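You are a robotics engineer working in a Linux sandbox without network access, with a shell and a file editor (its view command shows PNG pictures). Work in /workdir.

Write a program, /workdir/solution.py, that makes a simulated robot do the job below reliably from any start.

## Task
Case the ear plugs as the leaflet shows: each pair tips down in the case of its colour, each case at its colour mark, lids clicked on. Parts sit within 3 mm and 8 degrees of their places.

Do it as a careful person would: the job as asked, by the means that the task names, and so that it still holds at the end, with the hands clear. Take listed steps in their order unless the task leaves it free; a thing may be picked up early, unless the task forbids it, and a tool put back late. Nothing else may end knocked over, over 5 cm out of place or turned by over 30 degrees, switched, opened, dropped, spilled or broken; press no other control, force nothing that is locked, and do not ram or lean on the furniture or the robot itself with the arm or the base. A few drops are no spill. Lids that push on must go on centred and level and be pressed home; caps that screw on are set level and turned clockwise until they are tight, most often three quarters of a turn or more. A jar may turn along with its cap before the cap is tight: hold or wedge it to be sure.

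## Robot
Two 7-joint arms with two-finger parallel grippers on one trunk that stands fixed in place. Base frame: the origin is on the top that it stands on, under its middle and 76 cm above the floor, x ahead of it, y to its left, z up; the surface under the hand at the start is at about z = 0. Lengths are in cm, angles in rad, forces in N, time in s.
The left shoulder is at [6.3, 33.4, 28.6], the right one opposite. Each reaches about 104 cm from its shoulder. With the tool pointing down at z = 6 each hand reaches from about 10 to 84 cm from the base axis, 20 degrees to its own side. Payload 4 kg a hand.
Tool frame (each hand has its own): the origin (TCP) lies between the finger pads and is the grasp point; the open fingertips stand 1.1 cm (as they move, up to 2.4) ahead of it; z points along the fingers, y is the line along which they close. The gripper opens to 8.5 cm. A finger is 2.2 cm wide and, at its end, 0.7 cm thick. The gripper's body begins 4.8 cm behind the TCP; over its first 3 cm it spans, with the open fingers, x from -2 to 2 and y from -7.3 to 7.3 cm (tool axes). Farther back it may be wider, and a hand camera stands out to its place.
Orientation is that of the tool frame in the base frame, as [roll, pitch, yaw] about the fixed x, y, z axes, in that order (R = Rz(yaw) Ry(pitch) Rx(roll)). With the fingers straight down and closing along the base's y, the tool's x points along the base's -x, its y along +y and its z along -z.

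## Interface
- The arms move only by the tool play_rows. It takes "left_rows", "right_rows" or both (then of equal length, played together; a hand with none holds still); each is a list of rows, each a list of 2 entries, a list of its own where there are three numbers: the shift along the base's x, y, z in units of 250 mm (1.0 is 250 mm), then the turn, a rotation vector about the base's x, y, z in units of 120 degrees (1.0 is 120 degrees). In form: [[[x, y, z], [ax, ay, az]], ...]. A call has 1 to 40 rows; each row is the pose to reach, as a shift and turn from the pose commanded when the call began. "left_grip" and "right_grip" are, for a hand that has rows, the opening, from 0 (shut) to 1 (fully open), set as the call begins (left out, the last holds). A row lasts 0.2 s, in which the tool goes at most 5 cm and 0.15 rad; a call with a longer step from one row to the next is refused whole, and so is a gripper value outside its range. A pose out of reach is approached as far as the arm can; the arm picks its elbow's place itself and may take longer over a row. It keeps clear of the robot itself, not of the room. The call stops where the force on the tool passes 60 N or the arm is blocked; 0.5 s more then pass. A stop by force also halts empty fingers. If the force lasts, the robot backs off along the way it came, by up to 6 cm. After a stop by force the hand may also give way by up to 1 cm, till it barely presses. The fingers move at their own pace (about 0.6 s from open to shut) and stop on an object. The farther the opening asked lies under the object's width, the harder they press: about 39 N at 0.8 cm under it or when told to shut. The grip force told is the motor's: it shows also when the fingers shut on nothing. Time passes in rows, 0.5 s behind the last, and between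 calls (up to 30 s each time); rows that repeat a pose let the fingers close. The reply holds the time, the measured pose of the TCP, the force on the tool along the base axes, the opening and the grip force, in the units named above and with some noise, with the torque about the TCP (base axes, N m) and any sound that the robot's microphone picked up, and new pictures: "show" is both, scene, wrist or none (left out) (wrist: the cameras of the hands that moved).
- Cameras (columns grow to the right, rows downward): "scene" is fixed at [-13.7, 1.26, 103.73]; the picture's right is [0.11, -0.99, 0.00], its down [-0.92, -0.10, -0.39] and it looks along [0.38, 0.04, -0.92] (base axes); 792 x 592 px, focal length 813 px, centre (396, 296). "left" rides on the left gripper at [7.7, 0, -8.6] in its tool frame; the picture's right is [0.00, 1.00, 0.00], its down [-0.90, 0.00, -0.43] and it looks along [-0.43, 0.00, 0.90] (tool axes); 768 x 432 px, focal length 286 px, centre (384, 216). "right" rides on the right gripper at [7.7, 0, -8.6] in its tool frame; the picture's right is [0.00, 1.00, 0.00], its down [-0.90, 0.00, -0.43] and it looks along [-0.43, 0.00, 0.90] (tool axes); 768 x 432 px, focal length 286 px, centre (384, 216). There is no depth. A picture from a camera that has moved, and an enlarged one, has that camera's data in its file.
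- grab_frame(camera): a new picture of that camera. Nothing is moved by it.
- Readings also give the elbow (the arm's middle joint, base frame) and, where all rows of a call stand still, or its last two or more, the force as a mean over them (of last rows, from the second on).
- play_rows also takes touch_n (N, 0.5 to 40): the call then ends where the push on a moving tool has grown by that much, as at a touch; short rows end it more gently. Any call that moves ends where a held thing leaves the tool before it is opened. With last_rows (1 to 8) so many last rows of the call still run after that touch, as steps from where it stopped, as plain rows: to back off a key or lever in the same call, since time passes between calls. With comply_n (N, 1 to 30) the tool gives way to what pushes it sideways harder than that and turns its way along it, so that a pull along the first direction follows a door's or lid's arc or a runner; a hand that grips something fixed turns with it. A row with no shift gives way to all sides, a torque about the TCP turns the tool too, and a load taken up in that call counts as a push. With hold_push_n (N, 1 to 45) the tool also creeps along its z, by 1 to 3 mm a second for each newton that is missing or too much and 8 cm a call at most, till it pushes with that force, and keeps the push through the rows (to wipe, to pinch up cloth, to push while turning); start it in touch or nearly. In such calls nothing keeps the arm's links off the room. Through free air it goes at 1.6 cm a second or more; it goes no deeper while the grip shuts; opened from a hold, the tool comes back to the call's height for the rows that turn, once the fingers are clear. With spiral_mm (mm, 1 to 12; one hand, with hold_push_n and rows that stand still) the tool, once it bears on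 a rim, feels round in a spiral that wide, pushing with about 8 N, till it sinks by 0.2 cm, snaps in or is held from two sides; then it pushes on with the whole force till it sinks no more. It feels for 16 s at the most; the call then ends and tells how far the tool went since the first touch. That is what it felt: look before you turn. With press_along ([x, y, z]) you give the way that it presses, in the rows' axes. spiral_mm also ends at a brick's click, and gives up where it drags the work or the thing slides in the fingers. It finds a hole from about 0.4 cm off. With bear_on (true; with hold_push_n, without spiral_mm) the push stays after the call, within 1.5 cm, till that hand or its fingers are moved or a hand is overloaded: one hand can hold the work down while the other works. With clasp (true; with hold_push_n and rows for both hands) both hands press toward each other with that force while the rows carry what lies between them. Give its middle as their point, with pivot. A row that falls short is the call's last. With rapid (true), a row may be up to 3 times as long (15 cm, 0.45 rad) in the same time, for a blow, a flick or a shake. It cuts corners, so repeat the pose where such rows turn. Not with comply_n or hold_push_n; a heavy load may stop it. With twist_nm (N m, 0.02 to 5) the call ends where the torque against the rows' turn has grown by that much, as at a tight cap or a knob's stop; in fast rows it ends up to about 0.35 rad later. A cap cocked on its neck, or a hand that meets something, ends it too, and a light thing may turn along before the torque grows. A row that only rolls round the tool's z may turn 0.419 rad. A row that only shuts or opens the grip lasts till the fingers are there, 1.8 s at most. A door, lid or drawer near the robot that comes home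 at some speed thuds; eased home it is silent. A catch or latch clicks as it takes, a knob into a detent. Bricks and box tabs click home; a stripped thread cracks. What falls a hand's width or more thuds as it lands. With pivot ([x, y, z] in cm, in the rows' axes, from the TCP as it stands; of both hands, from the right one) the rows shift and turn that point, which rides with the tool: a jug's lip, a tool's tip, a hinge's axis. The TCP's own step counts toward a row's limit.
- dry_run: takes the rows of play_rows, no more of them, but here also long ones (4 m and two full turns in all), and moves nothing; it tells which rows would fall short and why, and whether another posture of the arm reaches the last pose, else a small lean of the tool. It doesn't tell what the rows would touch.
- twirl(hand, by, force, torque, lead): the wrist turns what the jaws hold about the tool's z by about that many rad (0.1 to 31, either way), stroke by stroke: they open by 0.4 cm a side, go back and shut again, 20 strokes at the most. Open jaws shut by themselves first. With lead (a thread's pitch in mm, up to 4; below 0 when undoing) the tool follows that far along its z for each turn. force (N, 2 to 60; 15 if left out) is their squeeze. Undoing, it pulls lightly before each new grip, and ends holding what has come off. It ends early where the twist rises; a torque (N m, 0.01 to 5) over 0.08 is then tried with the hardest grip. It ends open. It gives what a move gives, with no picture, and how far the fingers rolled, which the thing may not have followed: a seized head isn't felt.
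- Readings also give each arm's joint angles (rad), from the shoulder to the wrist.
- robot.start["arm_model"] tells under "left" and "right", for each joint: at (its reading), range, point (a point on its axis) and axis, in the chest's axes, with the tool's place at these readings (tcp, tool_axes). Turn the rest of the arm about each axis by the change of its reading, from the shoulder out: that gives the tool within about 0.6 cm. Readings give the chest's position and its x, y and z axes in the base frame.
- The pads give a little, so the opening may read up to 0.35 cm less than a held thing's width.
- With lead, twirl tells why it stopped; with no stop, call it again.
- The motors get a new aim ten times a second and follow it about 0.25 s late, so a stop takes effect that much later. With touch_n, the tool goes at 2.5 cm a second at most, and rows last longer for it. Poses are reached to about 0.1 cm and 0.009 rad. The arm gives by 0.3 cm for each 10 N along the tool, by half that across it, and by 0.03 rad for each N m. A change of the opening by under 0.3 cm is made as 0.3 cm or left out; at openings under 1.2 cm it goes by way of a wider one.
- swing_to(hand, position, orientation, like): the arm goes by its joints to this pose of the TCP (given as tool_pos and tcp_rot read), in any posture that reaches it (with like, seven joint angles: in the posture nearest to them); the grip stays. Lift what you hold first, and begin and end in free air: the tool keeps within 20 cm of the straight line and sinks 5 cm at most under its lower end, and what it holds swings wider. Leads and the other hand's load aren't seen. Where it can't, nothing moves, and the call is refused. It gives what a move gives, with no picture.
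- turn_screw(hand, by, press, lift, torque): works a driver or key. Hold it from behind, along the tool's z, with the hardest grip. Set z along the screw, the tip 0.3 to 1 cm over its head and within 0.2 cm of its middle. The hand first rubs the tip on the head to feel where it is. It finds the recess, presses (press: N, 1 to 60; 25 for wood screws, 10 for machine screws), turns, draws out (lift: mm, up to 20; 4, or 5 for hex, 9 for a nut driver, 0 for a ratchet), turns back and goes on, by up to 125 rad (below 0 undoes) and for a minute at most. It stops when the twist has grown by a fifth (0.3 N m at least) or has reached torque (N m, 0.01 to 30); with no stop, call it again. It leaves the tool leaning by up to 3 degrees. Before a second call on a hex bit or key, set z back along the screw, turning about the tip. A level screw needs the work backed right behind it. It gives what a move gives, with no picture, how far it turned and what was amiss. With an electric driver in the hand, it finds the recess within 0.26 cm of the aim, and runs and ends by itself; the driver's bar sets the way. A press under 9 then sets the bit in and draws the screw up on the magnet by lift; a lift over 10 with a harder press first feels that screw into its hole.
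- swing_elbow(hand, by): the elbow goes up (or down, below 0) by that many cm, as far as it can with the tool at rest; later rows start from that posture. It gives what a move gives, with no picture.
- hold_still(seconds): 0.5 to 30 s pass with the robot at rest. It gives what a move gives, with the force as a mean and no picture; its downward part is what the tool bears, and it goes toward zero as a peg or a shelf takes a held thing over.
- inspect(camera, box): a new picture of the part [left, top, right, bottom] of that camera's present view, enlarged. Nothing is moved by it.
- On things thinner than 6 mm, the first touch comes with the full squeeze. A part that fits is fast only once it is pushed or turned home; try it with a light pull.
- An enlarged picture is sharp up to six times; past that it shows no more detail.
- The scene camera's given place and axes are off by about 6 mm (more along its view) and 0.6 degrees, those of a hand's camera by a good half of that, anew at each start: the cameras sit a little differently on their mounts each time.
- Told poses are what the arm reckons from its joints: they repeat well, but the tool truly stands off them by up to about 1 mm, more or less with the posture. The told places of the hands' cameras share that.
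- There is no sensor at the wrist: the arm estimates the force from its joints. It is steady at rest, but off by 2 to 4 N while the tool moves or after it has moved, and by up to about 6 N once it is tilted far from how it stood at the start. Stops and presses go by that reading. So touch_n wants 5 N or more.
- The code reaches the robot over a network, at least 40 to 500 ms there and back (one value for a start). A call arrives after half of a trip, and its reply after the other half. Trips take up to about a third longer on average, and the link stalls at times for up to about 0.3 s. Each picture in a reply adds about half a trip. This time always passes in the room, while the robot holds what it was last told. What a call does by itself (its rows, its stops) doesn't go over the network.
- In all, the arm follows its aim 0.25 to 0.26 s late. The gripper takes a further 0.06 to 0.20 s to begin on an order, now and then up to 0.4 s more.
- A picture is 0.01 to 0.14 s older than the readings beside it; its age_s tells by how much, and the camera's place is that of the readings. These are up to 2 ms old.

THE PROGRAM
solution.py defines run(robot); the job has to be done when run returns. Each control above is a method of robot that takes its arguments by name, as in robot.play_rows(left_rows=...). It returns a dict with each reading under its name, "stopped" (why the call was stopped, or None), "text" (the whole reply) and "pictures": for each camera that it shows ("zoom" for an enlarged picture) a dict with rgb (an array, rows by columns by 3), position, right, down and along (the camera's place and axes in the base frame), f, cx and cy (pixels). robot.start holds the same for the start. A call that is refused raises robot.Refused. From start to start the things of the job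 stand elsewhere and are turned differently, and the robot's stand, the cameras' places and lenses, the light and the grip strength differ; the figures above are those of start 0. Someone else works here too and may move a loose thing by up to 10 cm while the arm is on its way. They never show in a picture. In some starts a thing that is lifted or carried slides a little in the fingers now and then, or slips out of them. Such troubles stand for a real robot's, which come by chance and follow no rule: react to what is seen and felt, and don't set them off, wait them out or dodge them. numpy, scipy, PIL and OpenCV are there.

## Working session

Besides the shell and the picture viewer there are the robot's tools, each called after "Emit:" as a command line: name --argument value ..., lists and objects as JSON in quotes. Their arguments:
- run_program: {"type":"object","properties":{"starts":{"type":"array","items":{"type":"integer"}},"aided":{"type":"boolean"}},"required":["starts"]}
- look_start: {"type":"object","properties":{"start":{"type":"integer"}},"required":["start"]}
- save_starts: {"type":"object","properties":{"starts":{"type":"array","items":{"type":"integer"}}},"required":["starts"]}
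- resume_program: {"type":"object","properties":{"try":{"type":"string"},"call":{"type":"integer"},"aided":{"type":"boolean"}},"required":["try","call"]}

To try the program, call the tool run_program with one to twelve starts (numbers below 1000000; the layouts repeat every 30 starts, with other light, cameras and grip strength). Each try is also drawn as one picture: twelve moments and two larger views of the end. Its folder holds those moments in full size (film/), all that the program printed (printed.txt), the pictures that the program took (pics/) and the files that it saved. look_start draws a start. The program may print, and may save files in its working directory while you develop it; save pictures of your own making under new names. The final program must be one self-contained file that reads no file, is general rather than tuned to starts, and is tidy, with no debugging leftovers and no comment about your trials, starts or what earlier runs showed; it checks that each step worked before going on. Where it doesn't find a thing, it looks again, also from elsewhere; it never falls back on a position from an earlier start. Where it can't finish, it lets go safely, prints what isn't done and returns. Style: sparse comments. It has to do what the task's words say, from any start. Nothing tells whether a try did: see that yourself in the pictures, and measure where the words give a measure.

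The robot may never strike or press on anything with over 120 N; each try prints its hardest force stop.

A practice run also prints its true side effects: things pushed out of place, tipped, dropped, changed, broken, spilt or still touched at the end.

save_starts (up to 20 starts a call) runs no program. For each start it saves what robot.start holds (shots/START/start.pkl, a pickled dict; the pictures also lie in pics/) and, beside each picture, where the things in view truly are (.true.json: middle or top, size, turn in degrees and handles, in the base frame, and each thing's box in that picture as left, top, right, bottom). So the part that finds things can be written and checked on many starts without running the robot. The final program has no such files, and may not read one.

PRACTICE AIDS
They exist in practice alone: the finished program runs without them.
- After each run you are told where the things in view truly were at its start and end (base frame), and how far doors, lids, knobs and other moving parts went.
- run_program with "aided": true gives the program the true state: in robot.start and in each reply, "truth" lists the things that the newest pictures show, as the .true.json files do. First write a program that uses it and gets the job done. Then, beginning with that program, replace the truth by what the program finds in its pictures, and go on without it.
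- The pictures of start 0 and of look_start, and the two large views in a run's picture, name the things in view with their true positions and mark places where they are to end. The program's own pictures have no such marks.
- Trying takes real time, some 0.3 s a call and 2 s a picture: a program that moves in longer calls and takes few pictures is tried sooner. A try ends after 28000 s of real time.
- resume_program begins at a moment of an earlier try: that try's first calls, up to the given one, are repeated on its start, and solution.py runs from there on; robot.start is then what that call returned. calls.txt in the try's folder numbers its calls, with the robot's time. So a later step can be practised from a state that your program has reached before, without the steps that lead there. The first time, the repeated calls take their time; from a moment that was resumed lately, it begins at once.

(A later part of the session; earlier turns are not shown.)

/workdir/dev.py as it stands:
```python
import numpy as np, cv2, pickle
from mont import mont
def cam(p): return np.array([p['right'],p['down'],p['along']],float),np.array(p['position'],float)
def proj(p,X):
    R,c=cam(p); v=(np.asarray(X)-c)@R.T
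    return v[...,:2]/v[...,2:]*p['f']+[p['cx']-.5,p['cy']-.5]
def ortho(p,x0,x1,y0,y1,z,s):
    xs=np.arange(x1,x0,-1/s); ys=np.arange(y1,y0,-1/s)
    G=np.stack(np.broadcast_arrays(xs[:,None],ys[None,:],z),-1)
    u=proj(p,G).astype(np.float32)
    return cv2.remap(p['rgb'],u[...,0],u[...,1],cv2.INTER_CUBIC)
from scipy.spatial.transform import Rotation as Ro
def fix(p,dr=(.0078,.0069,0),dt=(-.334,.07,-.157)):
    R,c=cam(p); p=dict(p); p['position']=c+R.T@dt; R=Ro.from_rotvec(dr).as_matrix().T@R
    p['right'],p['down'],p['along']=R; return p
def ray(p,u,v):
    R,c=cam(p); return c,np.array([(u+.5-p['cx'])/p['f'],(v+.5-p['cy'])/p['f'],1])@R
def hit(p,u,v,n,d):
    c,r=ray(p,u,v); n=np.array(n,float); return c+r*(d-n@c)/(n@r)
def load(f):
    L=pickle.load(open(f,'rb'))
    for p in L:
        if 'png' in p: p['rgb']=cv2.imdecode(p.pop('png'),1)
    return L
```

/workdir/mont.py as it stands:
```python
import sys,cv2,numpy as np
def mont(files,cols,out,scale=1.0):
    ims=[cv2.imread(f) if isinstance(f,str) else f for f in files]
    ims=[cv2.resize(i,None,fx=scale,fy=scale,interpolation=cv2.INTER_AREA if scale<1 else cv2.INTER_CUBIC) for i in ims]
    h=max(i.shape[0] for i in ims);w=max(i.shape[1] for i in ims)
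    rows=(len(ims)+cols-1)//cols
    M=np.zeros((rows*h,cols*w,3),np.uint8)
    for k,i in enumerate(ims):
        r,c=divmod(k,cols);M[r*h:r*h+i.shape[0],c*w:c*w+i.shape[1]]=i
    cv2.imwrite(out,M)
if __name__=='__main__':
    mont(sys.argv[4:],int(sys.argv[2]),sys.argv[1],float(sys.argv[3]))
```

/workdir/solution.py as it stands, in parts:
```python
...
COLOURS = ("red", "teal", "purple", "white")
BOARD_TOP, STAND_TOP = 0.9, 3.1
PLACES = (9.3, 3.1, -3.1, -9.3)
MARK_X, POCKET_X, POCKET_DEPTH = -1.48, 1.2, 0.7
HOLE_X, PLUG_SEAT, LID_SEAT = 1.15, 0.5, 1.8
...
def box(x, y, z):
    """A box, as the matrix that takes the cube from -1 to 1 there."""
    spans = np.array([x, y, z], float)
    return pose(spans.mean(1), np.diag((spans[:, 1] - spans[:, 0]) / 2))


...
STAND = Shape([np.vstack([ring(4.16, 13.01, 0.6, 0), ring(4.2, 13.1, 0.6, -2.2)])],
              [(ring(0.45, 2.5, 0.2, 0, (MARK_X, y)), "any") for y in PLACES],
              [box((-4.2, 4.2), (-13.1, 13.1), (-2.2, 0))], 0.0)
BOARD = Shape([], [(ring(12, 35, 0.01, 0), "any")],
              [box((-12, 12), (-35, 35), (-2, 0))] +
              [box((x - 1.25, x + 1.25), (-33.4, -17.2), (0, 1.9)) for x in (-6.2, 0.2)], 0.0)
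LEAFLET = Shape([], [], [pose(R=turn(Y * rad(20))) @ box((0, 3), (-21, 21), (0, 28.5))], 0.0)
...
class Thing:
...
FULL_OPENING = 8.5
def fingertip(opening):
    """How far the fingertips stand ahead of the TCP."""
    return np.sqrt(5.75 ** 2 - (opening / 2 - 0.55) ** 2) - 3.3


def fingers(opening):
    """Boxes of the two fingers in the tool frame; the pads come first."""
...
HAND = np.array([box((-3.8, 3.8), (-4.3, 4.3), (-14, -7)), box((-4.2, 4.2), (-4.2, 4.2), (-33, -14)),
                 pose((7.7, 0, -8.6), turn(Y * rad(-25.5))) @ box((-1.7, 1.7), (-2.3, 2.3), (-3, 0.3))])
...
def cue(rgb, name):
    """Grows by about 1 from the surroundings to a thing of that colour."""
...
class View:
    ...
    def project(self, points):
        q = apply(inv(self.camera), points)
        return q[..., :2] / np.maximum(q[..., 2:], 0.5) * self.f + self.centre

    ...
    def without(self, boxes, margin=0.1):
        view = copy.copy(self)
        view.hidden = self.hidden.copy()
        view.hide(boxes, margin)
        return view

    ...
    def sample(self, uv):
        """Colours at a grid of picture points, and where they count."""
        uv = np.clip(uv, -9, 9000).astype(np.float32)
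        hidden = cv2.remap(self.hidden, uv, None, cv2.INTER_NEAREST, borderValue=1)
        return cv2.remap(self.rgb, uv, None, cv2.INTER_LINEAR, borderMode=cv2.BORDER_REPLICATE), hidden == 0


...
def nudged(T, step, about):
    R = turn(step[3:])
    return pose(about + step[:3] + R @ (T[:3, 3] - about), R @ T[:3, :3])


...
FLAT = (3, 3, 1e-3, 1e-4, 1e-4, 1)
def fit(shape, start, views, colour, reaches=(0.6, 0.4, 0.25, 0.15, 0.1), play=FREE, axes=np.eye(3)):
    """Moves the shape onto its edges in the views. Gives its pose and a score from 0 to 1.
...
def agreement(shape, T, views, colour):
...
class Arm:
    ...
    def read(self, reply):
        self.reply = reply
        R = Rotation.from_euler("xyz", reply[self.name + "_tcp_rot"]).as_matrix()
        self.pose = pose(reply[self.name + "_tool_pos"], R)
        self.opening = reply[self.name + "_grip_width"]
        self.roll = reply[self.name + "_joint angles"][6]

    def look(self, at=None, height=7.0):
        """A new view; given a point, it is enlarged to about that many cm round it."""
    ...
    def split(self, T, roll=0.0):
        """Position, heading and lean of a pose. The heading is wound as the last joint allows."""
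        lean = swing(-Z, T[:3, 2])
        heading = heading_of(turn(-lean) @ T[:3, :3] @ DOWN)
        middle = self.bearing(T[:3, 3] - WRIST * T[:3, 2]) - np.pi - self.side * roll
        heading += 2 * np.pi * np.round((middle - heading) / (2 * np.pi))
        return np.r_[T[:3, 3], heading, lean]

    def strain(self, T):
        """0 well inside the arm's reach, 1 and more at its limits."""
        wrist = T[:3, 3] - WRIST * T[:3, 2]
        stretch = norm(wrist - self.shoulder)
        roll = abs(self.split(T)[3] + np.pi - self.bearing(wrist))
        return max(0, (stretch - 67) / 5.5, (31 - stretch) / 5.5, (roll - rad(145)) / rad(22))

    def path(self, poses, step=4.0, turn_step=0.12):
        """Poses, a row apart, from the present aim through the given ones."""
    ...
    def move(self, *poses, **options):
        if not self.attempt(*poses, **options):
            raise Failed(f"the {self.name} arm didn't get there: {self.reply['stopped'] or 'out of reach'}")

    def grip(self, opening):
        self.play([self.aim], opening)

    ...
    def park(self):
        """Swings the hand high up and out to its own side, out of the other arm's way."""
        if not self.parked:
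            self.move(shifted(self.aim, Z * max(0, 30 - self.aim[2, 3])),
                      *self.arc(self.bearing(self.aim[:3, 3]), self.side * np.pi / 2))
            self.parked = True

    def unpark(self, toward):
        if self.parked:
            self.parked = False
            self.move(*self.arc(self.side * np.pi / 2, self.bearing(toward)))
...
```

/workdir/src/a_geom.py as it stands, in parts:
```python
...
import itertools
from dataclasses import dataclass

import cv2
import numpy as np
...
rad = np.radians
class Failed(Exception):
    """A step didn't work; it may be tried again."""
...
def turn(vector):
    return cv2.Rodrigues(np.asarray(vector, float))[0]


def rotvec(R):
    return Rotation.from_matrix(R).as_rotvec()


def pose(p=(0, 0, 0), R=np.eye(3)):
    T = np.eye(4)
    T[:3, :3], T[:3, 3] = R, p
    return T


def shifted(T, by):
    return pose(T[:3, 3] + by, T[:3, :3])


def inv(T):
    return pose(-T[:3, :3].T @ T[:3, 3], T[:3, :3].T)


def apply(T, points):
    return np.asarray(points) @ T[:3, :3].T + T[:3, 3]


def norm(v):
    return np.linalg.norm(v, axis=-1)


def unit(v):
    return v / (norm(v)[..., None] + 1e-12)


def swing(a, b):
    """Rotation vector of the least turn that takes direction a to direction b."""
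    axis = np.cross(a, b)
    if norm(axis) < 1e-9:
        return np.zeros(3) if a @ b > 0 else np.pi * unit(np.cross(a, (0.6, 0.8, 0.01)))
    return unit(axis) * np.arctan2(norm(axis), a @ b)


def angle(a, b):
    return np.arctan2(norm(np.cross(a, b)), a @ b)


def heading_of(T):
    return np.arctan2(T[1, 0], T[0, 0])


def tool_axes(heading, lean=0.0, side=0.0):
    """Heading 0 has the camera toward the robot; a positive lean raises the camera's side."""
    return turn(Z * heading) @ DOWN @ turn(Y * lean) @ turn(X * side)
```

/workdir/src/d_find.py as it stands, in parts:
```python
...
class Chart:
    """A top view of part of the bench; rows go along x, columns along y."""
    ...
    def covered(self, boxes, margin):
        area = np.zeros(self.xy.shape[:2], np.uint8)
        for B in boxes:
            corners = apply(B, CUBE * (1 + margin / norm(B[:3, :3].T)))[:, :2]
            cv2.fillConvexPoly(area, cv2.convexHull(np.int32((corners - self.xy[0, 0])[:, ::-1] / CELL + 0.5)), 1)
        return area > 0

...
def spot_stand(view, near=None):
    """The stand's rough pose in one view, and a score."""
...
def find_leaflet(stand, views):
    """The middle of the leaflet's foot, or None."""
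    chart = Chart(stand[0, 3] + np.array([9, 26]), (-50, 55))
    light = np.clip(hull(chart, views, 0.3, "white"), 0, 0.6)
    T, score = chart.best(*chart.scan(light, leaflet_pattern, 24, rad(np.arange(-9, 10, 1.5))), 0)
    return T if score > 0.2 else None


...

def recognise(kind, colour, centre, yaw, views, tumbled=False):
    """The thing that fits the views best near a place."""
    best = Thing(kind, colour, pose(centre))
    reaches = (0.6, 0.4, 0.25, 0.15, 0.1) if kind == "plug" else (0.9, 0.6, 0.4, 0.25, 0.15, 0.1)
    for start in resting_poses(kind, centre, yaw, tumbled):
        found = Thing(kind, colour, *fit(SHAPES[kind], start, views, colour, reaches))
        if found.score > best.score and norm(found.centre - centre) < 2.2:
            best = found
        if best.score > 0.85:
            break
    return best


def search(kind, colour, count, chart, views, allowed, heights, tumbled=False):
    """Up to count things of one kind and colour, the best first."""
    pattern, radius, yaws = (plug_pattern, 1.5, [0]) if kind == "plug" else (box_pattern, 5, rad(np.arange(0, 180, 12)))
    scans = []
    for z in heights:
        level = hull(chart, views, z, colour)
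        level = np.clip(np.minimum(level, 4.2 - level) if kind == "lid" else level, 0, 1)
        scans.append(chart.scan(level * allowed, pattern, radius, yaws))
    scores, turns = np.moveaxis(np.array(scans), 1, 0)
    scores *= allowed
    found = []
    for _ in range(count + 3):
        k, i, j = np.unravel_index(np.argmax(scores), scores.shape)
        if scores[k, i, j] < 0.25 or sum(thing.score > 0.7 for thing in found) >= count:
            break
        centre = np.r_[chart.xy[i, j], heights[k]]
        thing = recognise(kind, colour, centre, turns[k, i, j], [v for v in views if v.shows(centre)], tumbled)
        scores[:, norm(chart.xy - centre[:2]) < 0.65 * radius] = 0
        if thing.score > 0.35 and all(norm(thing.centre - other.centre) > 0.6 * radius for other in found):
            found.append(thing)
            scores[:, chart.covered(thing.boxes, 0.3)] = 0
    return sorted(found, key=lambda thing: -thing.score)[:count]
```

View /workdir/v/m.png

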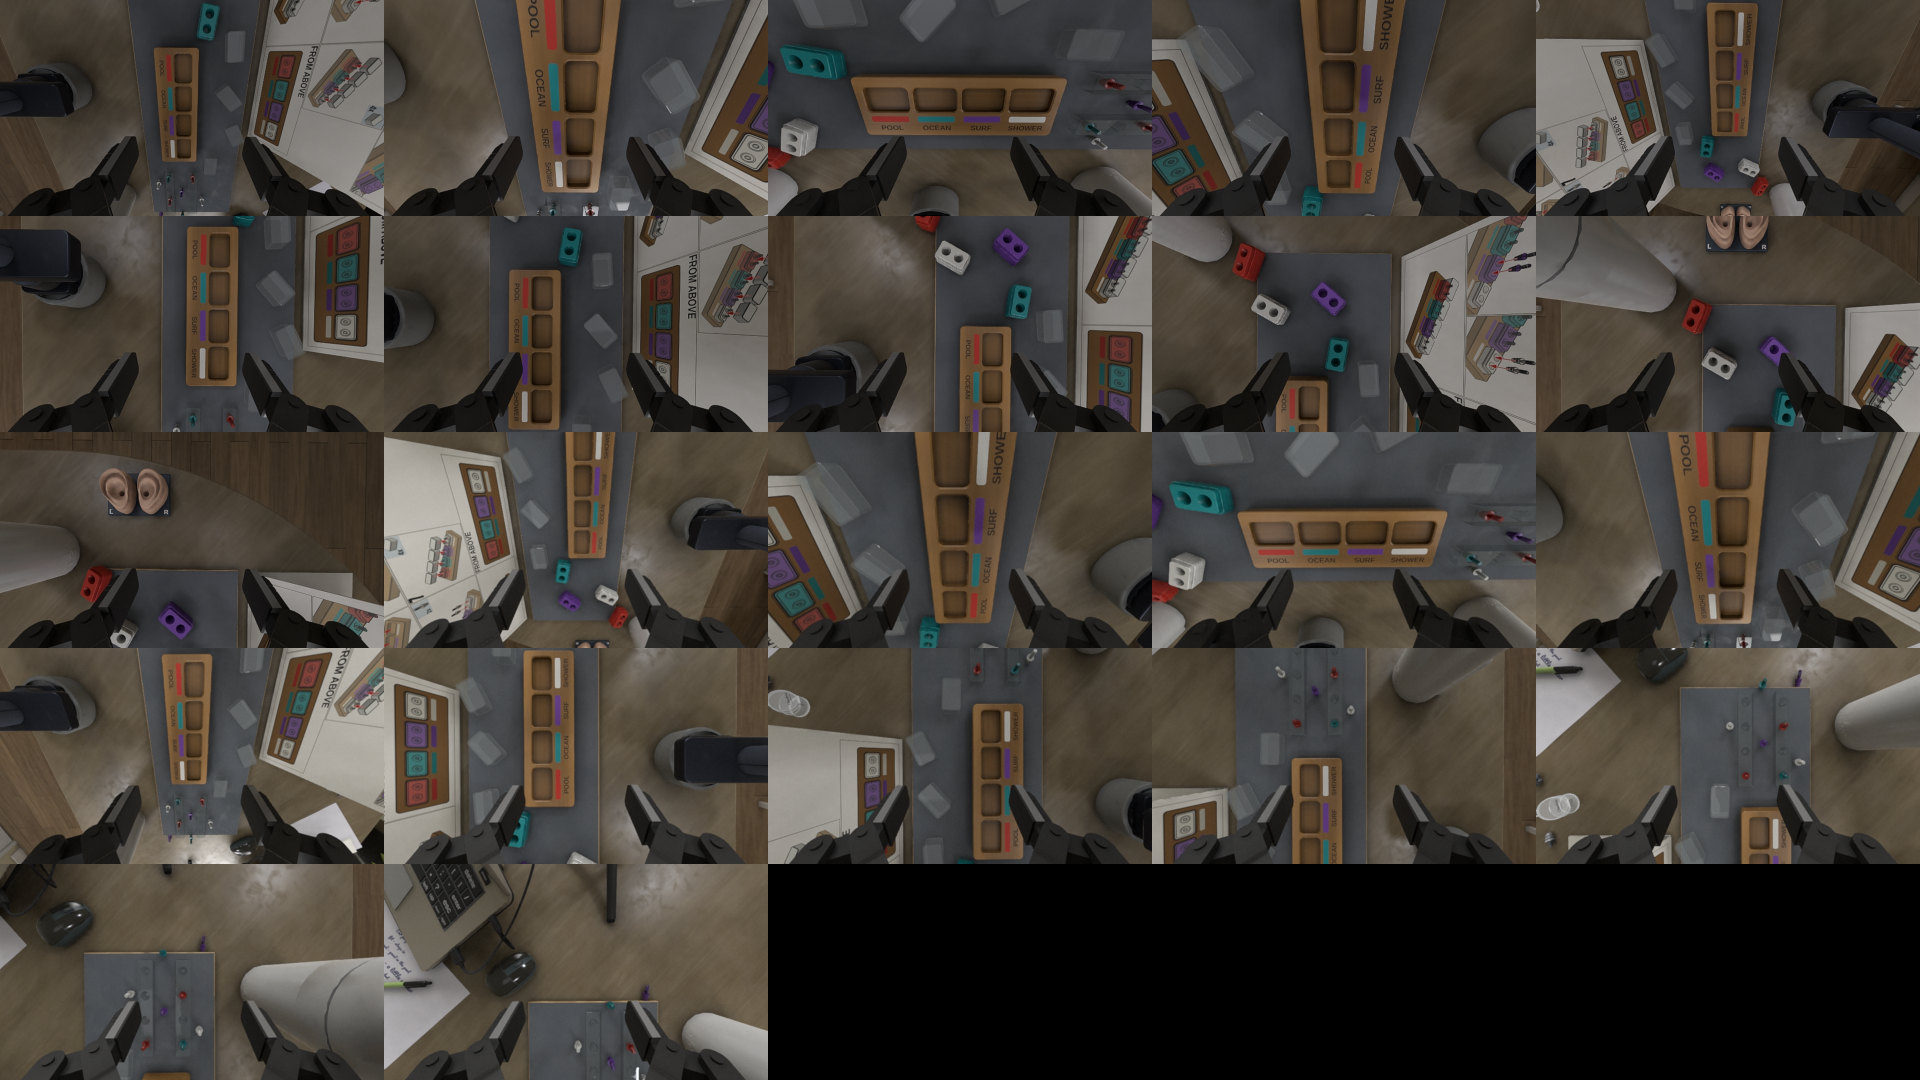

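```bash
cd /workdir && cat > src/f_plan.py <<'E'


# ---------------------------------------------------------------- grasps and clearance

FAR = 2.5
HOVER = 3.5
WIDTH_OF_STEM = 0.55


def grown(boxes, margin):
    boxes = np.array(boxes).reshape(-1, 4, 4)
    boxes[:, :3, :3] *= 1 + margin / np.linalg.norm(boxes[:, :3, :3], axis=1, keepdims=True)
    return boxes


def gaps(A, B):
    """For each box of B, how far at least it is from all boxes of A, up to FAR. Below 0 they overlap."""
    A = np.reshape(A, (-1, 4, 4))
    apart = A[:, None, :3, 3] - B[:, :3, 3]
    i, j = np.nonzero((abs(apart) - abs(A[:, None, :3, :3]).sum(3) - abs(B[:, :3, :3]).sum(2)).max(2) < FAR)
    edges = np.concatenate([A[i, :3, :3], B[j, :3, :3]], 2)
    sides = unit(edges.transpose(0, 2, 1))
    axes = np.concatenate([sides, np.cross(sides[:, :3, None], sides[:, None, 3:]).reshape(-1, 9, 3)], 1)
    along = abs(axes @ apart[i, j, :, None])[..., 0] - abs(axes @ edges).sum(2)
    least = np.full(len(B), FAR)
    np.minimum.at(least, j, ((along - 1e-4) / (norm(axes) + 1e-9)).max(1))
    return least


def gripper(opening):
    return np.concatenate([fingers(opening), HAND])


def lowest(boxes):
    return np.min(boxes[:, 2, 3] - abs(boxes[:, 2, :3]).sum(1))


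def backed_off(T, by):
    """The pose drawn back upward, square to the line along which the fingers close."""
    return shifted(T, by * unit(Z - T[:3, 1] * T[2, 1]))


def crowding(T, width, opening, obstacles):
    """How tight it is for the hand to come down to a pose and shut there; infinite if it would touch."""
    swept = [backed_off(T, by) @ gripper(opening) for by in (0, 1.5, HOVER, 7)]
    swept += [T @ fingers(w) for w in (width, (width + opening) / 2)]
    room = gaps(np.concatenate(swept), obstacles)
    return np.sum(np.maximum(0, 1 - room / 0.8) ** 2) if room.min() > 0 else np.inf


@dataclass
class Grasp:
    """The tool's pose in a thing's frame. Only some grasps let the thing be put in its place."""
    pose: np.ndarray
    width: float
    cost: float
    seats: bool


def grasps(thing):
    up = thing.pose[2, :3]
    found = []

    def add(tip, closing, approach, width, cost, seats):
        tilt = angle(-approach, up)
        if tilt < rad(62) and abs(closing @ up) < 0.6:
            T = pose(tip - approach * fingertip(width), np.c_[np.cross(closing, approach), closing, approach])
            found.append(Grasp(T, width, cost + (tilt / rad(50)) ** 2, seats))

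    leans = rad(np.arange(-60, 61, 10))
    standing = thing.tilt < rad(45)
    if thing.kind == "plug":
        sides = [(Y, 1.2), (-Y, 1.2)]
        turns = np.arange(0, 360, 15) if standing else (90, 270, 75, 105, 255, 285)
        for a, lean, aside in itertools.product(rad(turns), leans[1:-1], (0, 0.35, -0.35)):
            closing = turn(Z * a) @ X
            approach = turn(closing * lean) @ -Z
            tip = Z * max(1.9, 1.7 + 0.56 * np.tan(abs(lean))) + aside * np.cross(closing, approach)
            add(tip, closing, approach, WIDTH_OF_STEM, (lean / rad(45)) ** 2 + abs(aside) + 2 * abs(closing @ up), True)
    else:
        sides = [(Y, 3.2), (-Y, 3.2), (X, 5.4), (-X, 5.4)]
        for (closing, width), lean, aside in itertools.product(sides * standing, leans[2:-2], (0, 1, -1)):
            height = (0.9 if thing.kind == "case" else 0.55) + 1.1 * np.sin(abs(lean))
            tip = Z * height + np.cross(closing, Z) * aside * (1.0 if width < 4 else 0.4)
            add(tip, closing, turn(closing * lean) @ -Z, width, (lean / rad(35)) ** 2 + 0.8 * abs(aside), width < 4)
    for (closing, width), lean in itertools.product(sides * (not standing), leans):
        approach = turn(closing * lean) @ unit(closing * (closing @ up) - up)
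        add(Z * thing.shape.middle + 0.3 * approach, closing, approach, width, 0, False)
    return sorted(found, key=lambda grasp: grasp.cost)


@dataclass
class Plan:
    cost: float
    arm: Arm
    thing: Thing
    grasp: Grasp
    opening: float
    goal: np.ndarray

    @property
    def pick(self):
        return self.thing.pose @ self.grasp.pose


def plans(thing, goals, obstacles, arms):
    """Ways to move a thing to one of the (pose, cost) pairs that goals gives for a grasp; arms maps to costs."""
    found = []
    for grasp in grasps(thing):
        if len(found) > 12 and grasp.cost > min(plan.cost for plan in found):
            break
        pick, options = thing.pose @ grasp.pose, goals(grasp)
        able = [arm for arm in arms if options and max(arm.strain(pick), arm.strain(backed_off(pick, 7))) < 1]
        if not able:
            continue
        tight, opening = min((crowding(pick, grasp.width, grasp.width + slack, obstacles) + extra, grasp.width + slack)
                             for slack, extra in ((1.5, 0), (0.8, 0.6)))
        for goal, extra in options if tight < np.inf else []:
            place = goal @ grasp.pose
            cost = grasp.cost + tight + extra + crowding(place, grasp.width, grasp.width + 1, obstacles)
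            for arm in able if cost < np.inf else []:
                strains = np.array([arm.strain(pick), arm.strain(place), arm.strain(shifted(place, Z * HOVER))])
                travel = abs(arm.split(pick)[3] - arm.split(place)[3]) / 15
                if strains.max() < 1:
                    found.append(Plan(cost + arms[arm] + strains @ strains + travel, arm, thing, grasp, opening, goal))
    return found
E
cat > src/g_job.py <<'E'


# ---------------------------------------------------------------- the job

@dataclass(eq=False)
class Step:
    """One part to put in its place. The place is given in the stand's frame."""
    kind: str
    colour: str
    case: str
    place: np.ndarray
    done: bool = False


class Job:
    def __init__(self, robot):
        self.arms = [Arm(robot, "right"), Arm(robot, "left")]
        self.arm = self.stand = self.board = self.leaflet = None
        self.steps, self.loose = [], []
        self.held = self.held_pose = None
        self.surveys = {arm: 0 for arm in self.arms}
        self.last_seen = {}

    # ---- what stands where

    def placed(self):
        return [Thing(step.kind, step.colour, self.stand @ step.place) for step in self.steps if step.done]

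    def columns(self, top):
        return [pose((*arm.shoulder[:2], 0), turn(Z * a)) @ box((-4.8, 4.8), (-2, 2), (0, top))
                for arm in self.arms for a in rad((0, 45, 90, 135))]

    def obstacles(self, spared=None):
        """Everything the hand must keep off. What lies beyond the board's surroundings counts as taken."""
        groups = [grown([box((-99, 199), (-199, 199), (-9, 0))], 0.12),
                  grown(self.columns(34) + [box((-12, 8.5), (-5, 5), (0, 99))], 0.4)]
        if self.board is not None:
            beyond = self.board @ np.array([box((21, 60), (-60, 60), (-1, 6)), box((-9, 60), (43, 60), (-1, 4)),
                                            box((12, 60), (-60, -39), (-1, 4)), box((-9, 60), (-80, -54), (-1, 42))])
            groups += [beyond if spared is None else beyond[gaps(spared.boxes, beyond) > 1],
                       grown(self.board @ np.array(BOARD.boxes), 0.12), grown(self.stand @ STAND.boxes[0], 0.12)]
            groups += [grown(thing.boxes, 0.12) for thing in self.loose + self.placed() if thing is not spared]
        if self.leaflet is not None:
            groups.append(grown(self.leaflet @ LEAFLET.boxes[0], 0.5))
        return np.concatenate(groups)

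    # ---- getting about

    def load(self):
        return np.zeros((0, 4, 4)) if self.held is None else self.held_pose @ np.array(self.held.shape.boxes)

    def travel(self, target, opening=None, spared=None):
        """Goes to a pose in free air, as low as is safe, by way of the air over the stand if need be."""
        arm, obstacles = self.arm, self.obstacles(spared)
        body = np.concatenate([gripper(arm.opening), gripper(opening or arm.opening), self.load()])
        levels = (7.5, 11, 16) if self.held is None else (4.9, 5.6, 6.8, 7.5, 11, 16)
        for _, level, by_hub in sorted((level + 3 * by_hub, level, by_hub) for level in levels for by_hub in (0, 1)):
            ends = [shifted(T, Z * max(0, level - lowest(T @ body))) for T in (arm.aim, target)]
            hubs = [pose((self.stand[0, 3], np.clip(T[1, 3] - self.stand[1, 3], -10, 10) + self.stand[1, 3], T[2, 3]),
                         T[:3, :3]) for T in ends] if by_hub else []
            route = [ends[0], ends[0], *hubs, ends[1], ends[1], target]
            way = arm.path(route, 2.0)[len(arm.path(route[:1], 2.0)):]
            wanted = np.minimum(0.6, gaps([T @ body for T in (ends[0], target)], obstacles) - 0.05)
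            if (gaps([T @ body for T in way], obstacles) > wanted).all() and arm.reaches(*route):
                return arm.move(*route, step=4.0 if self.held is None else 3.0, opening=opening)
        raise Failed("no free way there")

    def over_stand(self, x, y, z, heading, lean=0):
        return pose((self.stand[0, 3] + x, self.stand[1, 3] + y, z), tool_axes(rad(heading), rad(lean)))

    def use(self, arm):
        """Makes this arm the one at work, with the other parked."""
        if arm is not self.arm:
            self.put_arm_away()
            arm.unpark(self.stand[:3, 3])
            self.arm = arm
            arm.move(self.over_stand(1, 0, 30, 90 * arm.side))
        if not arm.calibrated:
            self.calibrate()

    def put_arm_away(self):
        if not self.arm.parked:
            self.travel(self.over_stand(1, 0, 24, 90 * self.arm.side), FULL_OPENING)
            self.arm.park()

    # ---- looking

    def find_stand(self):
        arm = self.arm
        for x, y in ((27, 0), (27, -12), (27, 12), (34, 0), (22, 0)):
            high = pose((x, y, max(24, arm.aim[2, 3])), tool_axes(arm.side * np.pi / 2, rad(10)))
            arm.move(shifted(arm.aim, Z * (high[2, 3] - arm.aim[2, 3])), high, opening=FULL_OPENING)
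            arm.move(shifted(high, Z * (24 - high[2, 3])))
            stand, score = spot_stand(arm.look())
            if score > 0.55:
                self.stand = stand
                return
        raise Failed("the stand isn't in sight")

    def calibrate(self):
        arm, home = self.arm, 90 * self.arm.side
        for height in (9.5, 11.5, 13):
            views, arm.mount = [], np.eye(4)
            for z, heading in ((23, -home), (height, -home), (height + 3, 180), (height, home), (23, home)):
                arm.move(self.over_stand(1, 0, z, heading), opening=FULL_OPENING)
                views.append(arm.look().without([B for thing in self.placed() for B in thing.boxes], 0.5))
            stand, score = calibrate(arm, self.stand, views)
            if score > 0.6:
                self.stand, arm.calibrated = stand, True
                return views
            self.find_stand()
        raise Failed("the hand's camera doesn't make out the stand")

    def list_steps(self, views):
        """The leaflet's order: cases, then the pairs of plugs, then the lids. The marks tell the places."""
        strength = np.zeros((4, 4))
        for view, (k, y) in itertools.product(views, enumerate(PLACES)):
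            rgb, seen = view.sample(view.project([apply(self.stand, [(MARK_X, y + d, 0) for d in (-1, 0, 1)])]))
            strength[k, :3] += [np.sum(cue(rgb, colour) * seen) for colour in COLOURS[:3]]
        order = max(itertools.permutations(range(4)), key=lambda order: strength[order, range(4)].sum())
        seats = {colour: pose((POCKET_X, PLACES[k], -POCKET_DEPTH), turn(Z * np.pi / 2))
                 for colour, k in zip(COLOURS, order)}
        self.steps = [Step("case", c, c, seats[c]) for c in COLOURS]
        self.steps += [Step("plug", c, c, seats[c] @ pose((x, 0, PLUG_SEAT))) for c in COLOURS for x in (HOLE_X, -HOLE_X)]
        self.steps += [Step("lid", "clear", c, seats[c] @ pose(Z * LID_SEAT)) for c in COLOURS]

    def survey(self, arm):
        """Looks over the half of the bench across from this arm, from other places each time."""
        self.use(arm)
        turn_no, views = self.surveys[arm], []
        self.surveys[arm] += 1
        for k in range(6):
            T = self.over_stand(-3 if (k + turn_no) % 2 else 7, -arm.side * (7.5 * k - 2 + 3 * (turn_no % 3)),
                                (16, 18, 14)[turn_no % 3], 90 * arm.side, 25)
            if arm.strain(T) < 1 and arm.reaches(T):
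                arm.move(T) if views else self.travel(T, FULL_OPENING)
                views.append(arm.look())
        if self.board is None:
            self.board = fit(BOARD, self.stand @ pose((3.2, 0, BOARD_TOP - STAND_TOP)), views, "any", (1, 0.6, 0.3), FLAT)[0]
        if self.leaflet is None:
            self.leaflet = find_leaflet(self.stand, views)
        self.take_stock(views, np.sort(self.stand[1, 3] + arm.side * np.array([12, -52])))

    def take_stock(self, views, span):
        chart = Chart((7, self.stand[0, 3] + 27), span)
        screens = self.columns(18) + ([] if self.leaflet is None else [self.leaflet @ LEAFLET.boxes[0]])
        allowed = ~chart.covered(screens, 0.2)
        views = [view.without(screens, 0.3) for view in views]
        marks = {step.colour: [self.stand @ box((MARK_X - 0.45, MARK_X + 0.45), step.place[1, 3] + np.array([-2.5, 2.5]),
                                               (-0.01, 0.01))] for step in self.steps[:4]}
        found, placed = [], self.placed()
        for kind, colour in dict.fromkeys((step.kind, step.colour) for step in self.steps):
            count = sum(not step.done for step in self.steps if (step.kind, step.colour) == (kind, colour))
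            if count:
                alike = (colour,) if kind != "lid" else ("white", "clear")
                known = [B for thing in found + placed if thing.colour in alike for B in thing.boxes]
                known += marks.get(colour, [self.stand @ STAND.boxes[0]]) if kind != "case" else []
                found += search(kind, colour, count, chart, [view.without(known, 0.25) for view in views], allowed)
        self.loose = found + [thing for thing in self.loose if not span[0] + 9 < thing.centre[1] < span[1] - 9
                              and all(norm(thing.centre - other.centre) > 1.2 for other in found)]

    def candidates(self, step):
        """The loose things that would do for a step. Looks for them if none is known."""
        name = f"{step.colour} {step.kind}"
        hint = self.last_seen.get(name)
        order = sorted(self.arms, key=lambda arm: self.surveys[arm] if hint is None
                       else arm.side * (hint[1] - self.stand[1, 3]))
        for arm in [None] + order * 2:
            if arm is not None:
                self.survey(arm)
            things = [thing for thing in self.loose if thing.name == name]
            if things:
                return things
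        raise Failed(f"no {name} is in sight")

    def lose(self, thing, why):
        self.last_seen[thing.name] = thing.centre
        self.loose = [other for other in self.loose if other is not thing]
        raise Failed(f"the {thing.name} {why}")

    # ---- choosing a way

    def seat_goals(self, step, grasp):
        if not grasp.seats:
            return []
        seat = self.stand @ step.place
        if step.kind != "plug":
            return [(seat @ pose(R=turn(Z * a)), 0) for a in (0, np.pi)]
        pads = lowest(grasp.pose @ fingers(grasp.width)[:2])
        drop = max(0.25, 2.05 - pads)
        closing = np.arctan2(grasp.pose[1, 1], grasp.pose[0, 1])
        return [(seat @ pose(Z * drop, turn(Z * (a - closing))), drop + 0.5 * abs(np.cos(a)))
                for a in rad((90, 270, 45, 135, 225, 315, 0, 180)) if drop < 1.15]

    def spare_goals(self, thing, spots, grasp):
        """Poses on a free spot of the board, the thing turned a quarter toward upright if it had tumbled."""
        up, closing = thing.pose[2, :3], grasp.pose[:3, 1]
        if thing.kind == "plug":
            ups = [] if grasp.seats else [up]
        else:
            ups = [Z] if up[2] > -0.7 else [np.cross(closing, Z), np.cross(Z, closing)]
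        goals = []
        for up, spot, a in itertools.product(ups, spots, rad((0, 90, 180, 270))):
            R = turn(swing(up, Z))
            T = pose(spot, turn(Z * (a - heading_of(R @ grasp.pose[:3, :3]))) @ R)
            boxes = T @ np.array(thing.shape.boxes)
            T = shifted(T, np.r_[(spot - apply(T, Z * thing.shape.middle))[:2], BOARD_TOP + 0.05 - lowest(boxes)])
            tilt = angle(T[:3, :3] @ grasp.pose[:3, 2], -Z)
            if tilt < rad(62) and abs(up @ closing) < 0.2:
                goals.append((T, (tilt / rad(50)) ** 2 + abs(up[0]) * (thing.kind != "plug")))
        return goals

    def free_spots(self, thing):
        obstacles = self.obstacles(thing)
        spots = [apply(self.board, (x, y, 0)) for x in (-7, -3, 1, 5) for y in range(-30, 31, 3)]
        room = [gaps(pose(spot) @ box((-2.5, 2.5), (-2.5, 2.5), (FAR, FAR + 1)), grown(obstacles, 0)).min() for spot in spots]
        return [spots[k] for k in np.argsort(np.round(np.negative(room), 1) + 0.01 * norm(spots - self.stand[:3, 3]))[:3]]

    def choose(self, step):
        """The best plan that an arm can carry out, and whether it ends in the step's place."""
        things = self.candidates(step)
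        for direct in (True, False):
            arms = {arm: 0 if arm is self.arm else 1.5 for arm in self.arms}
            options = []
            for thing in things:
                spots = [] if direct else self.free_spots(thing)
                goals = partial(self.seat_goals, step) if direct else partial(self.spare_goals, thing, spots)
                options += plans(thing, goals, self.obstacles(thing), arms)
            options.sort(key=lambda plan: plan.cost - 2 * plan.thing.score)
            for arm in dict.fromkeys(plan.arm for plan in options):
                self.use(arm)
                for plan in [plan for plan in options if plan.arm is arm][:10]:
                    ends = (plan.pick, plan.goal @ plan.grasp.pose)
                    if arm.reaches(shifted(arm.aim, Z * 5), *[backed_off(T, by) for T in ends for by in (7, 0, 7)]):
                        return plan, direct
        self.lose(things[0], "can't be got at")

    # ---- handling

    def clear_pose(self, options, spared=None):
        """The first of the poses that is free and in reach, else the last."""
        body = np.concatenate([gripper(self.arm.opening), self.load()])
        obstacles = self.obstacles(spared)
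        return next((T for T in options if self.arm.strain(T) < 0.9 and gaps(T @ body, obstacles).min() > 0.5
                     and self.arm.reaches(shifted(self.arm.aim, Z * 5), T)), options[-1])

    def line_up(self, plan):
        """Hovers over the thing and measures it from there; false if the plan no longer fits."""
        arm, thing = self.arm, plan.thing
        high, aside = backed_off(plan.pick, 7), unit(np.cross(plan.pick[:3, 1], Z))
        self.travel(self.clear_pose([shifted(high, aside * d) for d in (3.5, -3.5, 0)], thing), plan.opening, thing)
        views = [arm.look(thing.centre, 9)]
        arm.move(backed_off(plan.pick, HOVER))
        views.append(arm.look(thing.centre, 8))
        seen = measure(thing, views)
        if agreement(thing.shape, seen.pose, views[1:], thing.colour) < 0.5:
            self.lose(thing, "isn't where it was")
        planned = plan.pick
        thing.pose, thing.score = seen.pose, seen.score
        change = inv(planned) @ plan.pick
        return (norm(change[:3, 3]) < 1.2 and norm(rotvec(change[:3, :3])) < rad(14)
                and crowding(plan.pick, plan.grasp.width, plan.opening, self.obstacles(thing)) < np.inf)

    def take(self, plan):
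        arm, thing, pick = self.arm, plan.thing, plan.pick
        arm.move(backed_off(pick, HOVER - 0.5))
        arm.attempt(backed_off(pick, 0.6), pick, step=0.45, touch_n=8)
        if norm(arm.pose[:3, 3] - pick[:3, 3]) < 0.3:
            arm.grip(0)
        if abs(arm.opening - plan.grasp.width) > 0.2 + 0.07 * plan.grasp.width:
            arm.grip(plan.opening)
            arm.move(backed_off(arm.aim, HOVER + 1), step=1.5)
            self.lose(thing, "wasn't caught")
        self.loose.remove(thing)
        self.held, self.held_pose = thing, inv(plan.grasp.pose)
        self.held_pose[[0, 2], 3] = apply(inv(arm.pose), thing.pose[:3, 3])[[0, 2]]
        arm.move(shifted(arm.aim, Z * HOVER), step=1.5)

    def check_hold(self):
        """Measures how the thing sits between the fingers by now."""
        arm, thing = self.arm, self.held
        T = arm.pose @ self.held_pose
        view = arm.look(apply(T, Z * thing.shape.middle), 5 if thing.kind == "plug" else 8)
        self.held_pose = inv(arm.pose) @ measure_held(thing, T, view)

    def check_stand(self):
        screens = [B for thing in self.placed() for B in thing.boxes] + list(self.arm.pose @ self.load())
        view = self.arm.look().without(screens, 0.2)
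        stand, score = fit(STAND, self.stand, [view], "any", (0.35, 0.2, 0.12, 0.1), (1, 1, 1e-3, 1e-4, 1e-4, 0.01))
        if score < 0.5:
            stand, score = fit(STAND, spot_stand(view)[0], [view], "any", (0.3, 0.15, 0.1), FLAT)
        if score < 0.5:
            raise Failed("the stand isn't where it was")
        self.stand = stand

    def lower(self, T, past):
        """Lowers the held thing to a pose, feeling for a touch. Gives how far above that pose it came to rest."""
        arm, place = self.arm, T @ inv(self.held_pose)
        arm.move(shifted(place, Z * HOVER), step=2.0)
        if arm.attempt(shifted(place, Z * 1.0), step=0.5, touch_n=8):
            arm.attempt(shifted(place, -Z * past), step=0.2, touch_n=8)
        self.mind_load()
        return arm.pose[2, 3] - place[2, 3]

    def mind_load(self):
        if self.arm.opening < self.held_width - 0.2 - 0.12 * self.held_width:
            raise Failed(f"the {self.held.name} slipped out")

    def let_go(self):
        arm, thing = self.arm, self.held
        thing.pose = arm.pose @ self.held_pose
        self.held = None
        arm.grip(self.held_width + 1)
        arm.move(shifted(arm.aim, Z * (HOVER + 0.5)), step=1.5)
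        return thing

    def press(self):
        """Presses straight down till the lid clicks; false if it doesn't."""
        arm = self.arm
        for force in (24, 36):
            start = arm.aim
            arm.attempt(shifted(start, -Z * force / 13), step=0.2, touch_n=force)
            heard = arm.reply["text"]
            arm.attempt(pose((*start[:2, 3], arm.pose[2, 3]), start[:3, :3]))
            if "snap" in heard or "click" in heard:
                return True
        return False

    def put_in(self, step, plan):
        arm, goal = self.arm, inv(self.stand) @ plan.goal
        for attempt in range(3):
            above = shifted(self.stand @ goal @ inv(self.held_pose), Z * HOVER)
            self.travel(self.clear_pose([shifted(above, self.stand[:3, 0] * x) for x in (-7.7, 5.5, 0)]))
            self.check_hold()
            self.check_stand()
            short = self.lower(self.stand @ goal, {"case": 0.15, "plug": 0.0, "lid": 0.3}[step.kind])
            if short < 0.33 and (step.kind != "lid" or self.press()):
                break
            arm.move(shifted(arm.aim, Z * HOVER), step=1.5)
        else:
            raise Failed(f"the {self.held.name} doesn't go home")
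        thing = self.let_go()
        if not self.sits(step):
            self.lose(thing, "doesn't sit right")
        step.done = True

    def sits(self, step):
        seat = Thing(step.kind, step.colour, self.stand @ step.place)
        self.arm.look(seat.centre, 7)
        return True

    def put_aside(self, goal):
        self.travel(shifted(goal @ inv(self.held_pose), Z * HOVER))
        self.check_hold()
        self.lower(goal, 0.3)
        self.loose.append(self.let_go())

    def recover(self):
        """Empties the hand, setting down what it holds, and raises it."""
        arm, thing = self.arm, self.held
        if thing is not None:
            try:
                self.mind_load()
                T = arm.pose @ self.held_pose
                boxes = pose(R=T[:3, :3]) @ np.array(thing.shape.boxes)
                self.put_aside(pose(self.free_spots(thing)[0] - Z * lowest(boxes), T[:3, :3]))
            except Failed:
                self.last_seen[thing.name], self.held = arm.pose[:3, 3], None
                if arm.opening > 0.2:
                    arm.attempt(shifted(arm.aim, -Z * arm.aim[2, 3]), step=0.5, touch_n=7)
                    arm.grip(arm.opening + 1)
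        if not arm.parked:
            arm.attempt(shifted(arm.aim, Z * max(0, 12 - arm.aim[2, 3])), step=2.0)

    def carry_out(self, step):
        for _ in range(10):
            try:
                plan, direct = self.choose(step)
                if self.line_up(plan):
                    self.held_width = plan.grasp.width
                    self.take(plan)
                    self.put_in(step, plan) if direct else self.put_aside(plan.goal)
            except Failed as failure:
                print(f"{step.case} {step.kind}: {failure}")
                self.recover()
            if step.done:
                return

    def work(self):
        self.arms[1].park()
        self.arm = self.arms[0]
        self.find_stand()
        self.list_steps(self.calibrate())
        self.survey(self.arm)
        for k, step in enumerate(self.steps):
            if all(other.done for other in self.steps[:k] if other.case == step.case and other.kind != step.kind):
                self.carry_out(step)
        self.put_arm_away()


def run(robot):
    job = Job(robot)
    try:
        job.work()
    except Failed as failure:
        print(f"Stopped: {failure}.")
    undone = [f"{step.case} {step.kind}" for step in job.steps if not step.done]
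    print("Not done: " + (", ".join(undone) or "everything") if undone or not job.steps else "All done.")
E
python3 - <<'E'
s=open('/workdir/src/a_geom.py').read()
s=s.replace("from dataclasses import dataclass\n","from dataclasses import dataclass\nfrom functools import partial\n")
open('/workdir/src/a_geom.py','w').write(s)
s=open('/workdir/src/d_find.py').read()
s=s.replace("def search(kind, colour, count, chart, views, allowed, heights, tumbled=False):","def search(kind, colour, count, chart, views, allowed, tumbled=False):")
s=s.replace("    scans = []\n    for z in heights:","    heights = {\"case\": (1.7,), \"plug\": (0.6, 1.4, 2.2), \"lid\": (2.2,)}[kind]\n    scans = []\n    for z in heights:")
s=s.replace("            best = found\n        if best.score > 0.85:\n            break\n    return best","            best = found\n        if best.score > 0.85:\n            break\n    return tidied(best)")
s=s.replace("thing.score > 0.35 and","thing.score > 0.45 and")
s=s.replace("def recognise(",'''def tidied(thing):
    """A plug's turn about its own axis can't be seen; it is chosen so that a lying plug's y is level."""
    if thing.kind == "plug":
        axis = thing.pose[:3, 2]
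        twist = np.arctan2(axis[1], axis[0]) if thing.tilt > rad(45) else 0
        thing.pose = pose(thing.pose[:3, 3], turn(swing(Z, axis)) @ turn(Z * twist))
    return thing


def recognise(''')
s+='''

def measure(thing, views):
    """The thing as close views show it. One that fits as well standing level is taken to stand level."""
    shape = thing.shape
    best = Thing(thing.kind, thing.colour, *fit(shape, thing.pose, views, thing.colour, (0.6, 0.4, 0.25, 0.15, 0.1, 0.07)))
    if best.score < 0.7:
        other = recognise(thing.kind, thing.colour, thing.centre, heading_of(thing.pose), views, True)
        best = max(best, other, key=lambda found: found.score)
    if best.tilt < rad(7):
        level = nudged(best.pose, np.r_[0, 0, 0, swing(best.pose[:3, 2], Z)], best.centre)
        T, score = fit(shape, level, views, thing.colour, (0.15, 0.1, 0.07), (3, 3, 3, 1e-4, 1e-4, 1))
        if score > best.score - 0.03:
            best.pose, best.score = T, score
    return tidied(best)


def measure_held(thing, T, view):
    """The pose of a thing between the fingers, where it may have slid down or turned on the pads."""
    closing = view.tool[:3, 1]
    up = unit(Z - closing * closing[2])
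    axes = np.c_[np.cross(closing, up), closing, up]
    centre = apply(T, Z * thing.shape.middle)
    reaches = (0.4, 0.25, 0.15, 0.1, 0.07)
    best = max((fit(thing.shape, shifted(T, -up * slide), [view], thing.colour, reaches,
                    (0.003, 0.05, 0.5, 1e-4, 1e-3, 1e-4), axes) for slide in (0, 0.5)), key=lambda found: found[1])
    if best[1] < 0.7:
        for a in (0, 0.25, -0.25, 0.6, -0.6):
            start = nudged(best[0] if a == 0 else T, np.r_[0, 0, 0, closing * a], centre + up * 0.5)
            found = fit(thing.shape, start, [view], thing.colour, (0.6, *reaches), (0.3, 0.05, 0.5, 1e-4, 0.2, 1e-4), axes)
            best = found if found[1] > best[1] + 0.12 else best
    return best[0]
'''
open('/workdir/src/d_find.py','w').write(s)
E
cat > src/x_debug.py <<'E'


import pickle, sys, time, traceback
_run=run
def run(robot):
    log=[]; out=open('out.txt','w'); st={'truth':[], 'calls':0,'t':0}
    NAMES={'case':'sample case','plug':'sample ear plug','lid':'sample case lid'}
    def pr(*a): print(f"[{st['calls']} {st['t']:.0f}s]",*a,file=out,flush=True)
    class Spy:
        start=robot.start; Refused=robot.Refused
        def __getattr__(s,n):
            def call(**k):
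                r=getattr(robot,n)(**k); st['calls']+=1; st['t']=r.get('time',st['t']) or st['t']
                if n in('grab_frame','inspect'):
                    st['pic']=next(iter(r['pictures'].values())); st['truth']=r.get('truth') or []
                else:
                    extra=[l[:230] for l in r['text'].split('\n') if l and not l.startswith(('left_','right_','chest','time','truth','head'))]
                    if n=='dry_run': extra=[l for l in extra if 'every row is in reach' not in l][:1]
                    if extra: pr('    .',n,[r.get(h+'_contact_force') for h in('left','right') if h+'_rows' in k],extra)
                return r
            return call
    def tr(th):
        ts=[t for t in st['truth'] if t['name']==NAMES[th.kind]]
        s=f"{th.name} {th.centre.round(2)} tilt {np.degrees(th.tilt):.0f} sc {th.score:.2f}"
        if not ts: return s
        t=min(ts,key=lambda t:norm(th.centre-t['centre']))
        dy=(np.degrees(heading_of(th.pose))-t['yaw']+90)%180-90 if th.kind!='plug' else 0
        return s+f" | err {(th.centre-t['centre']).round(2)} ttilt {t['tilt']} dyaw {dy:.1f}"
    def wrap(o,n,after=None,before=None):
        f=getattr(o,n) if not isinstance(o,dict) else o[n]
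        def g(*a,**k):
            if before: before(*a,**k)
            r=f(*a,**k)
            if after: after(r,*a,**k)
            return r
        setattr(o,n,g) if not isinstance(o,dict) else o.__setitem__(n,g)
    G=Job.work.__globals__
    def looked(v,arm,*a,**k):
        p=dict(st['pic']); f=sys._getframe(2)
        while f.f_code.co_name in('g','<listcomp>','<lambda>'): f=f.f_back
        job=st.get('job'); step=st.get('step')
        p.update(name=f.f_code.co_name,hand=arm.name,tool=arm.pose.copy(),opening=arm.opening,truth=st['truth'],call=st['calls'],mount=arm.mount.copy(),
                 stand=None if job.stand is None else job.stand.copy(),step=step and (step.kind,step.colour,step.place),
                 held=job.held and (job.held.kind,job.held.colour,job.held_pose.copy()),thing=st.get('thing') and (st['thing'].kind,st['thing'].colour,st['thing'].pose.copy()),
                 placed=[(t.kind,t.colour,t.pose) for t in job.placed()])
        p['png']=cv2.imencode('.png',p.pop('rgb'))[1]; log.append(p); st.setdefault('alltruth',[]).extend(st['truth'])
    wrap(Arm,'look',looked)
    wrap(Job,'work',before=lambda job:st.update(job=job))
    wrap(Job,'carry_out',before=lambda job,s:(st.update(step=s),pr('==',s.case,s.kind)))
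    wrap(Job,'line_up',before=lambda job,p:st.update(thing=p.thing),after=lambda r,*a:r or pr('  replan'))
    wrap(G,'calibrate',lambda r,arm,*a:pr('cal',arm.name,r[0][:3,3].round(2),round(r[1],2),arm.mount[:3,3].round(2),rotvec(arm.mount[:3,:3]).round(3)))
    def stock(r,job,*a):
        st['truth']=st.pop('alltruth',[])[::-1]
        pr('stock',' '.join(f'{t.colour[0]}{t.kind[0]}{t.score:.2f}' for t in job.loose), 'leaflet',None if job.leaflet is None else (job.leaflet-job.stand)[:2,3].round(1))
    wrap(Job,'take_stock',stock)
    def chosen(r,job,s):
        p=r[0]; a=p.arm.split(p.pick); b=p.arm.split(p.goal@p.grasp.pose)
        pr('  plan',p.arm.name,'direct' if r[1] else 'ASIDE',f'cost {p.cost:.1f} open {p.opening:.1f} at',p.thing.centre.round(1),f'head {np.degrees(a[3]):.0f}>{np.degrees(b[3]):.0f} lean {np.degrees(norm(a[4:])):.0f}>{np.degrees(norm(b[4:])):.0f}')
    wrap(Job,'choose',chosen)
    wrap(G,'measure',lambda r,*a:pr('  seen',tr(r)))
    def held(r,th,T,v):
        pr('  held',tr(Thing(th.kind,th.colour,r,agreement(th.shape,r,[v],th.colour))),'moved',(r-T)[:3,3].round(2),'w',v.arm.opening)
    wrap(G,'measure_held',held)
    wrap(Job,'lower',lambda r,job,T,past:pr(f'  lower short {r:.2f} off',(job.arm.pose@job.held_pose-T)[:2,3].round(2),'stand',job.stand[:2,3].round(2)))
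    wrap(Job,'sits',lambda r,job,s:pr('  sits',r,tr(Thing(s.kind,s.colour,job.stand@s.place))))
    wrap(Job,'recover',before=lambda job:pr('  FAIL',sys.exc_info()[1],'w',job.arm.opening))
    t0=time.process_time()
    try: _run(Spy())
    except Exception: pr(traceback.format_exc()); print('CRASH')
    finally:
        pr('cpu',round(time.process_time()-t0)); pickle.dump(log,open('log.pkl','wb'))
E
cat > mk.sh <<'E'
#!/bin/bash
cd /workdir; if [ "$1" = final ]; then cat src/[a-w]_*.py > solution.py; else cat src/[a-w]_*.py src/x_debug.py > solution.py; fi; python3 -m pyflakes solution.py 2>/dev/null | head; python3 -c "import ast;ast.parse(open('solution.py').read())"; wc -l solution.py
E
chmod +x mk.sh; ./mk.sh
```

```text
1335 solution.py
```

Emit:
run_program --starts '[0]' --aided true

```text
start 0: the program ran to its end; ended at 43 s after 34 calls; force stops 0; side effects: none; picture: runs/013_start0/film.png
truly, at the start (base frame, cm): sample case middle [19.0, 29.6, 1.8], turned -142.0 degrees; sample ear plug middle [26.3, -27.4, 2.6], turned -90.0 degrees; sample ear plug middle [32.7, -19.0, 2.6], turned -90.0 degrees; sample case middle [30.8, 19.5, 2.1], turned 38.0 degrees; sample ear plug middle [22.7, -20.3, 2.4], turned -78.0 degrees; sample ear plug middle [36.2, -31.6, 2.4], turned 18.0 degrees; sample case middle [34.5, 26.9, 2.1], turned -121.0 degrees; sample ear plug middle [19.3, -29.1, 1.5], turned 32.0 degrees; sample ear plug middle [29.3, -25.9, 2.4], turned -53.0 degrees; sample case middle [21.5, 18.4, 2.1], turned 134.0 degrees; sample ear plug middle [21.5, -25.0, 2.4], turned -26.0 degrees; sample ear plug middle [32.7, -27.4, 2.6], turned -90.0 degrees; sample case lid middle [40.3, 13.2, 2.1], turned -86.0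 degrees; sample case lid middle [39.3, 6.5, 2.1], turned 19.0 degrees; sample case lid middle [40.3, -4.4, 2.1], turned -87.0 degrees; sample case lid middle [44.4, -15.8, 2.1], turned -146.0 degrees
truly, at the end (base frame, cm): sample case middle [19.0, 29.6, 1.8], turned -142.0 degrees; sample ear plug middle [26.3, -27.4, 2.6], turned -90.0 degrees; sample ear plug middle [32.7, -19.0, 2.6], turned -90.0 degrees; sample case middle [30.8, 19.5, 2.1], turned 38.0 degrees; sample ear plug middle [22.7, -20.3, 2.4], turned -78.0 degrees; sample case middle [34.5, 26.9, 2.1], turned -121.0 degrees; sample ear plug middle [19.3, -29.1, 1.5], turned 32.0 degrees; sample case middle [21.5, 18.4, 2.1], turned 134.0 degrees; sample ear plug middle [21.5, -25.0, 2.4], turned -26.0 degrees; sample case lid middle [40.3, 13.2, 2.1], turned -86.0 degrees; sample case lid middle [39.3, 6.5, 2.1], turned 19.0 degrees; sample case lid middle [40.3, -4.4, 2.1], turned -87.0 degrees; sample case lid middle [44.4, -15.8, 2.1], turned -146.0 degrees; demonstration ear block middle [26.5, 48.4, 2.1], turned -90.0 degrees; sampler leaflet middle [56.0, 13.5, 13.3], turned -90.0 degrees; sample stand middle [29.3, 0.0, 2.0], turned -90.0 degrees
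CRASH
```

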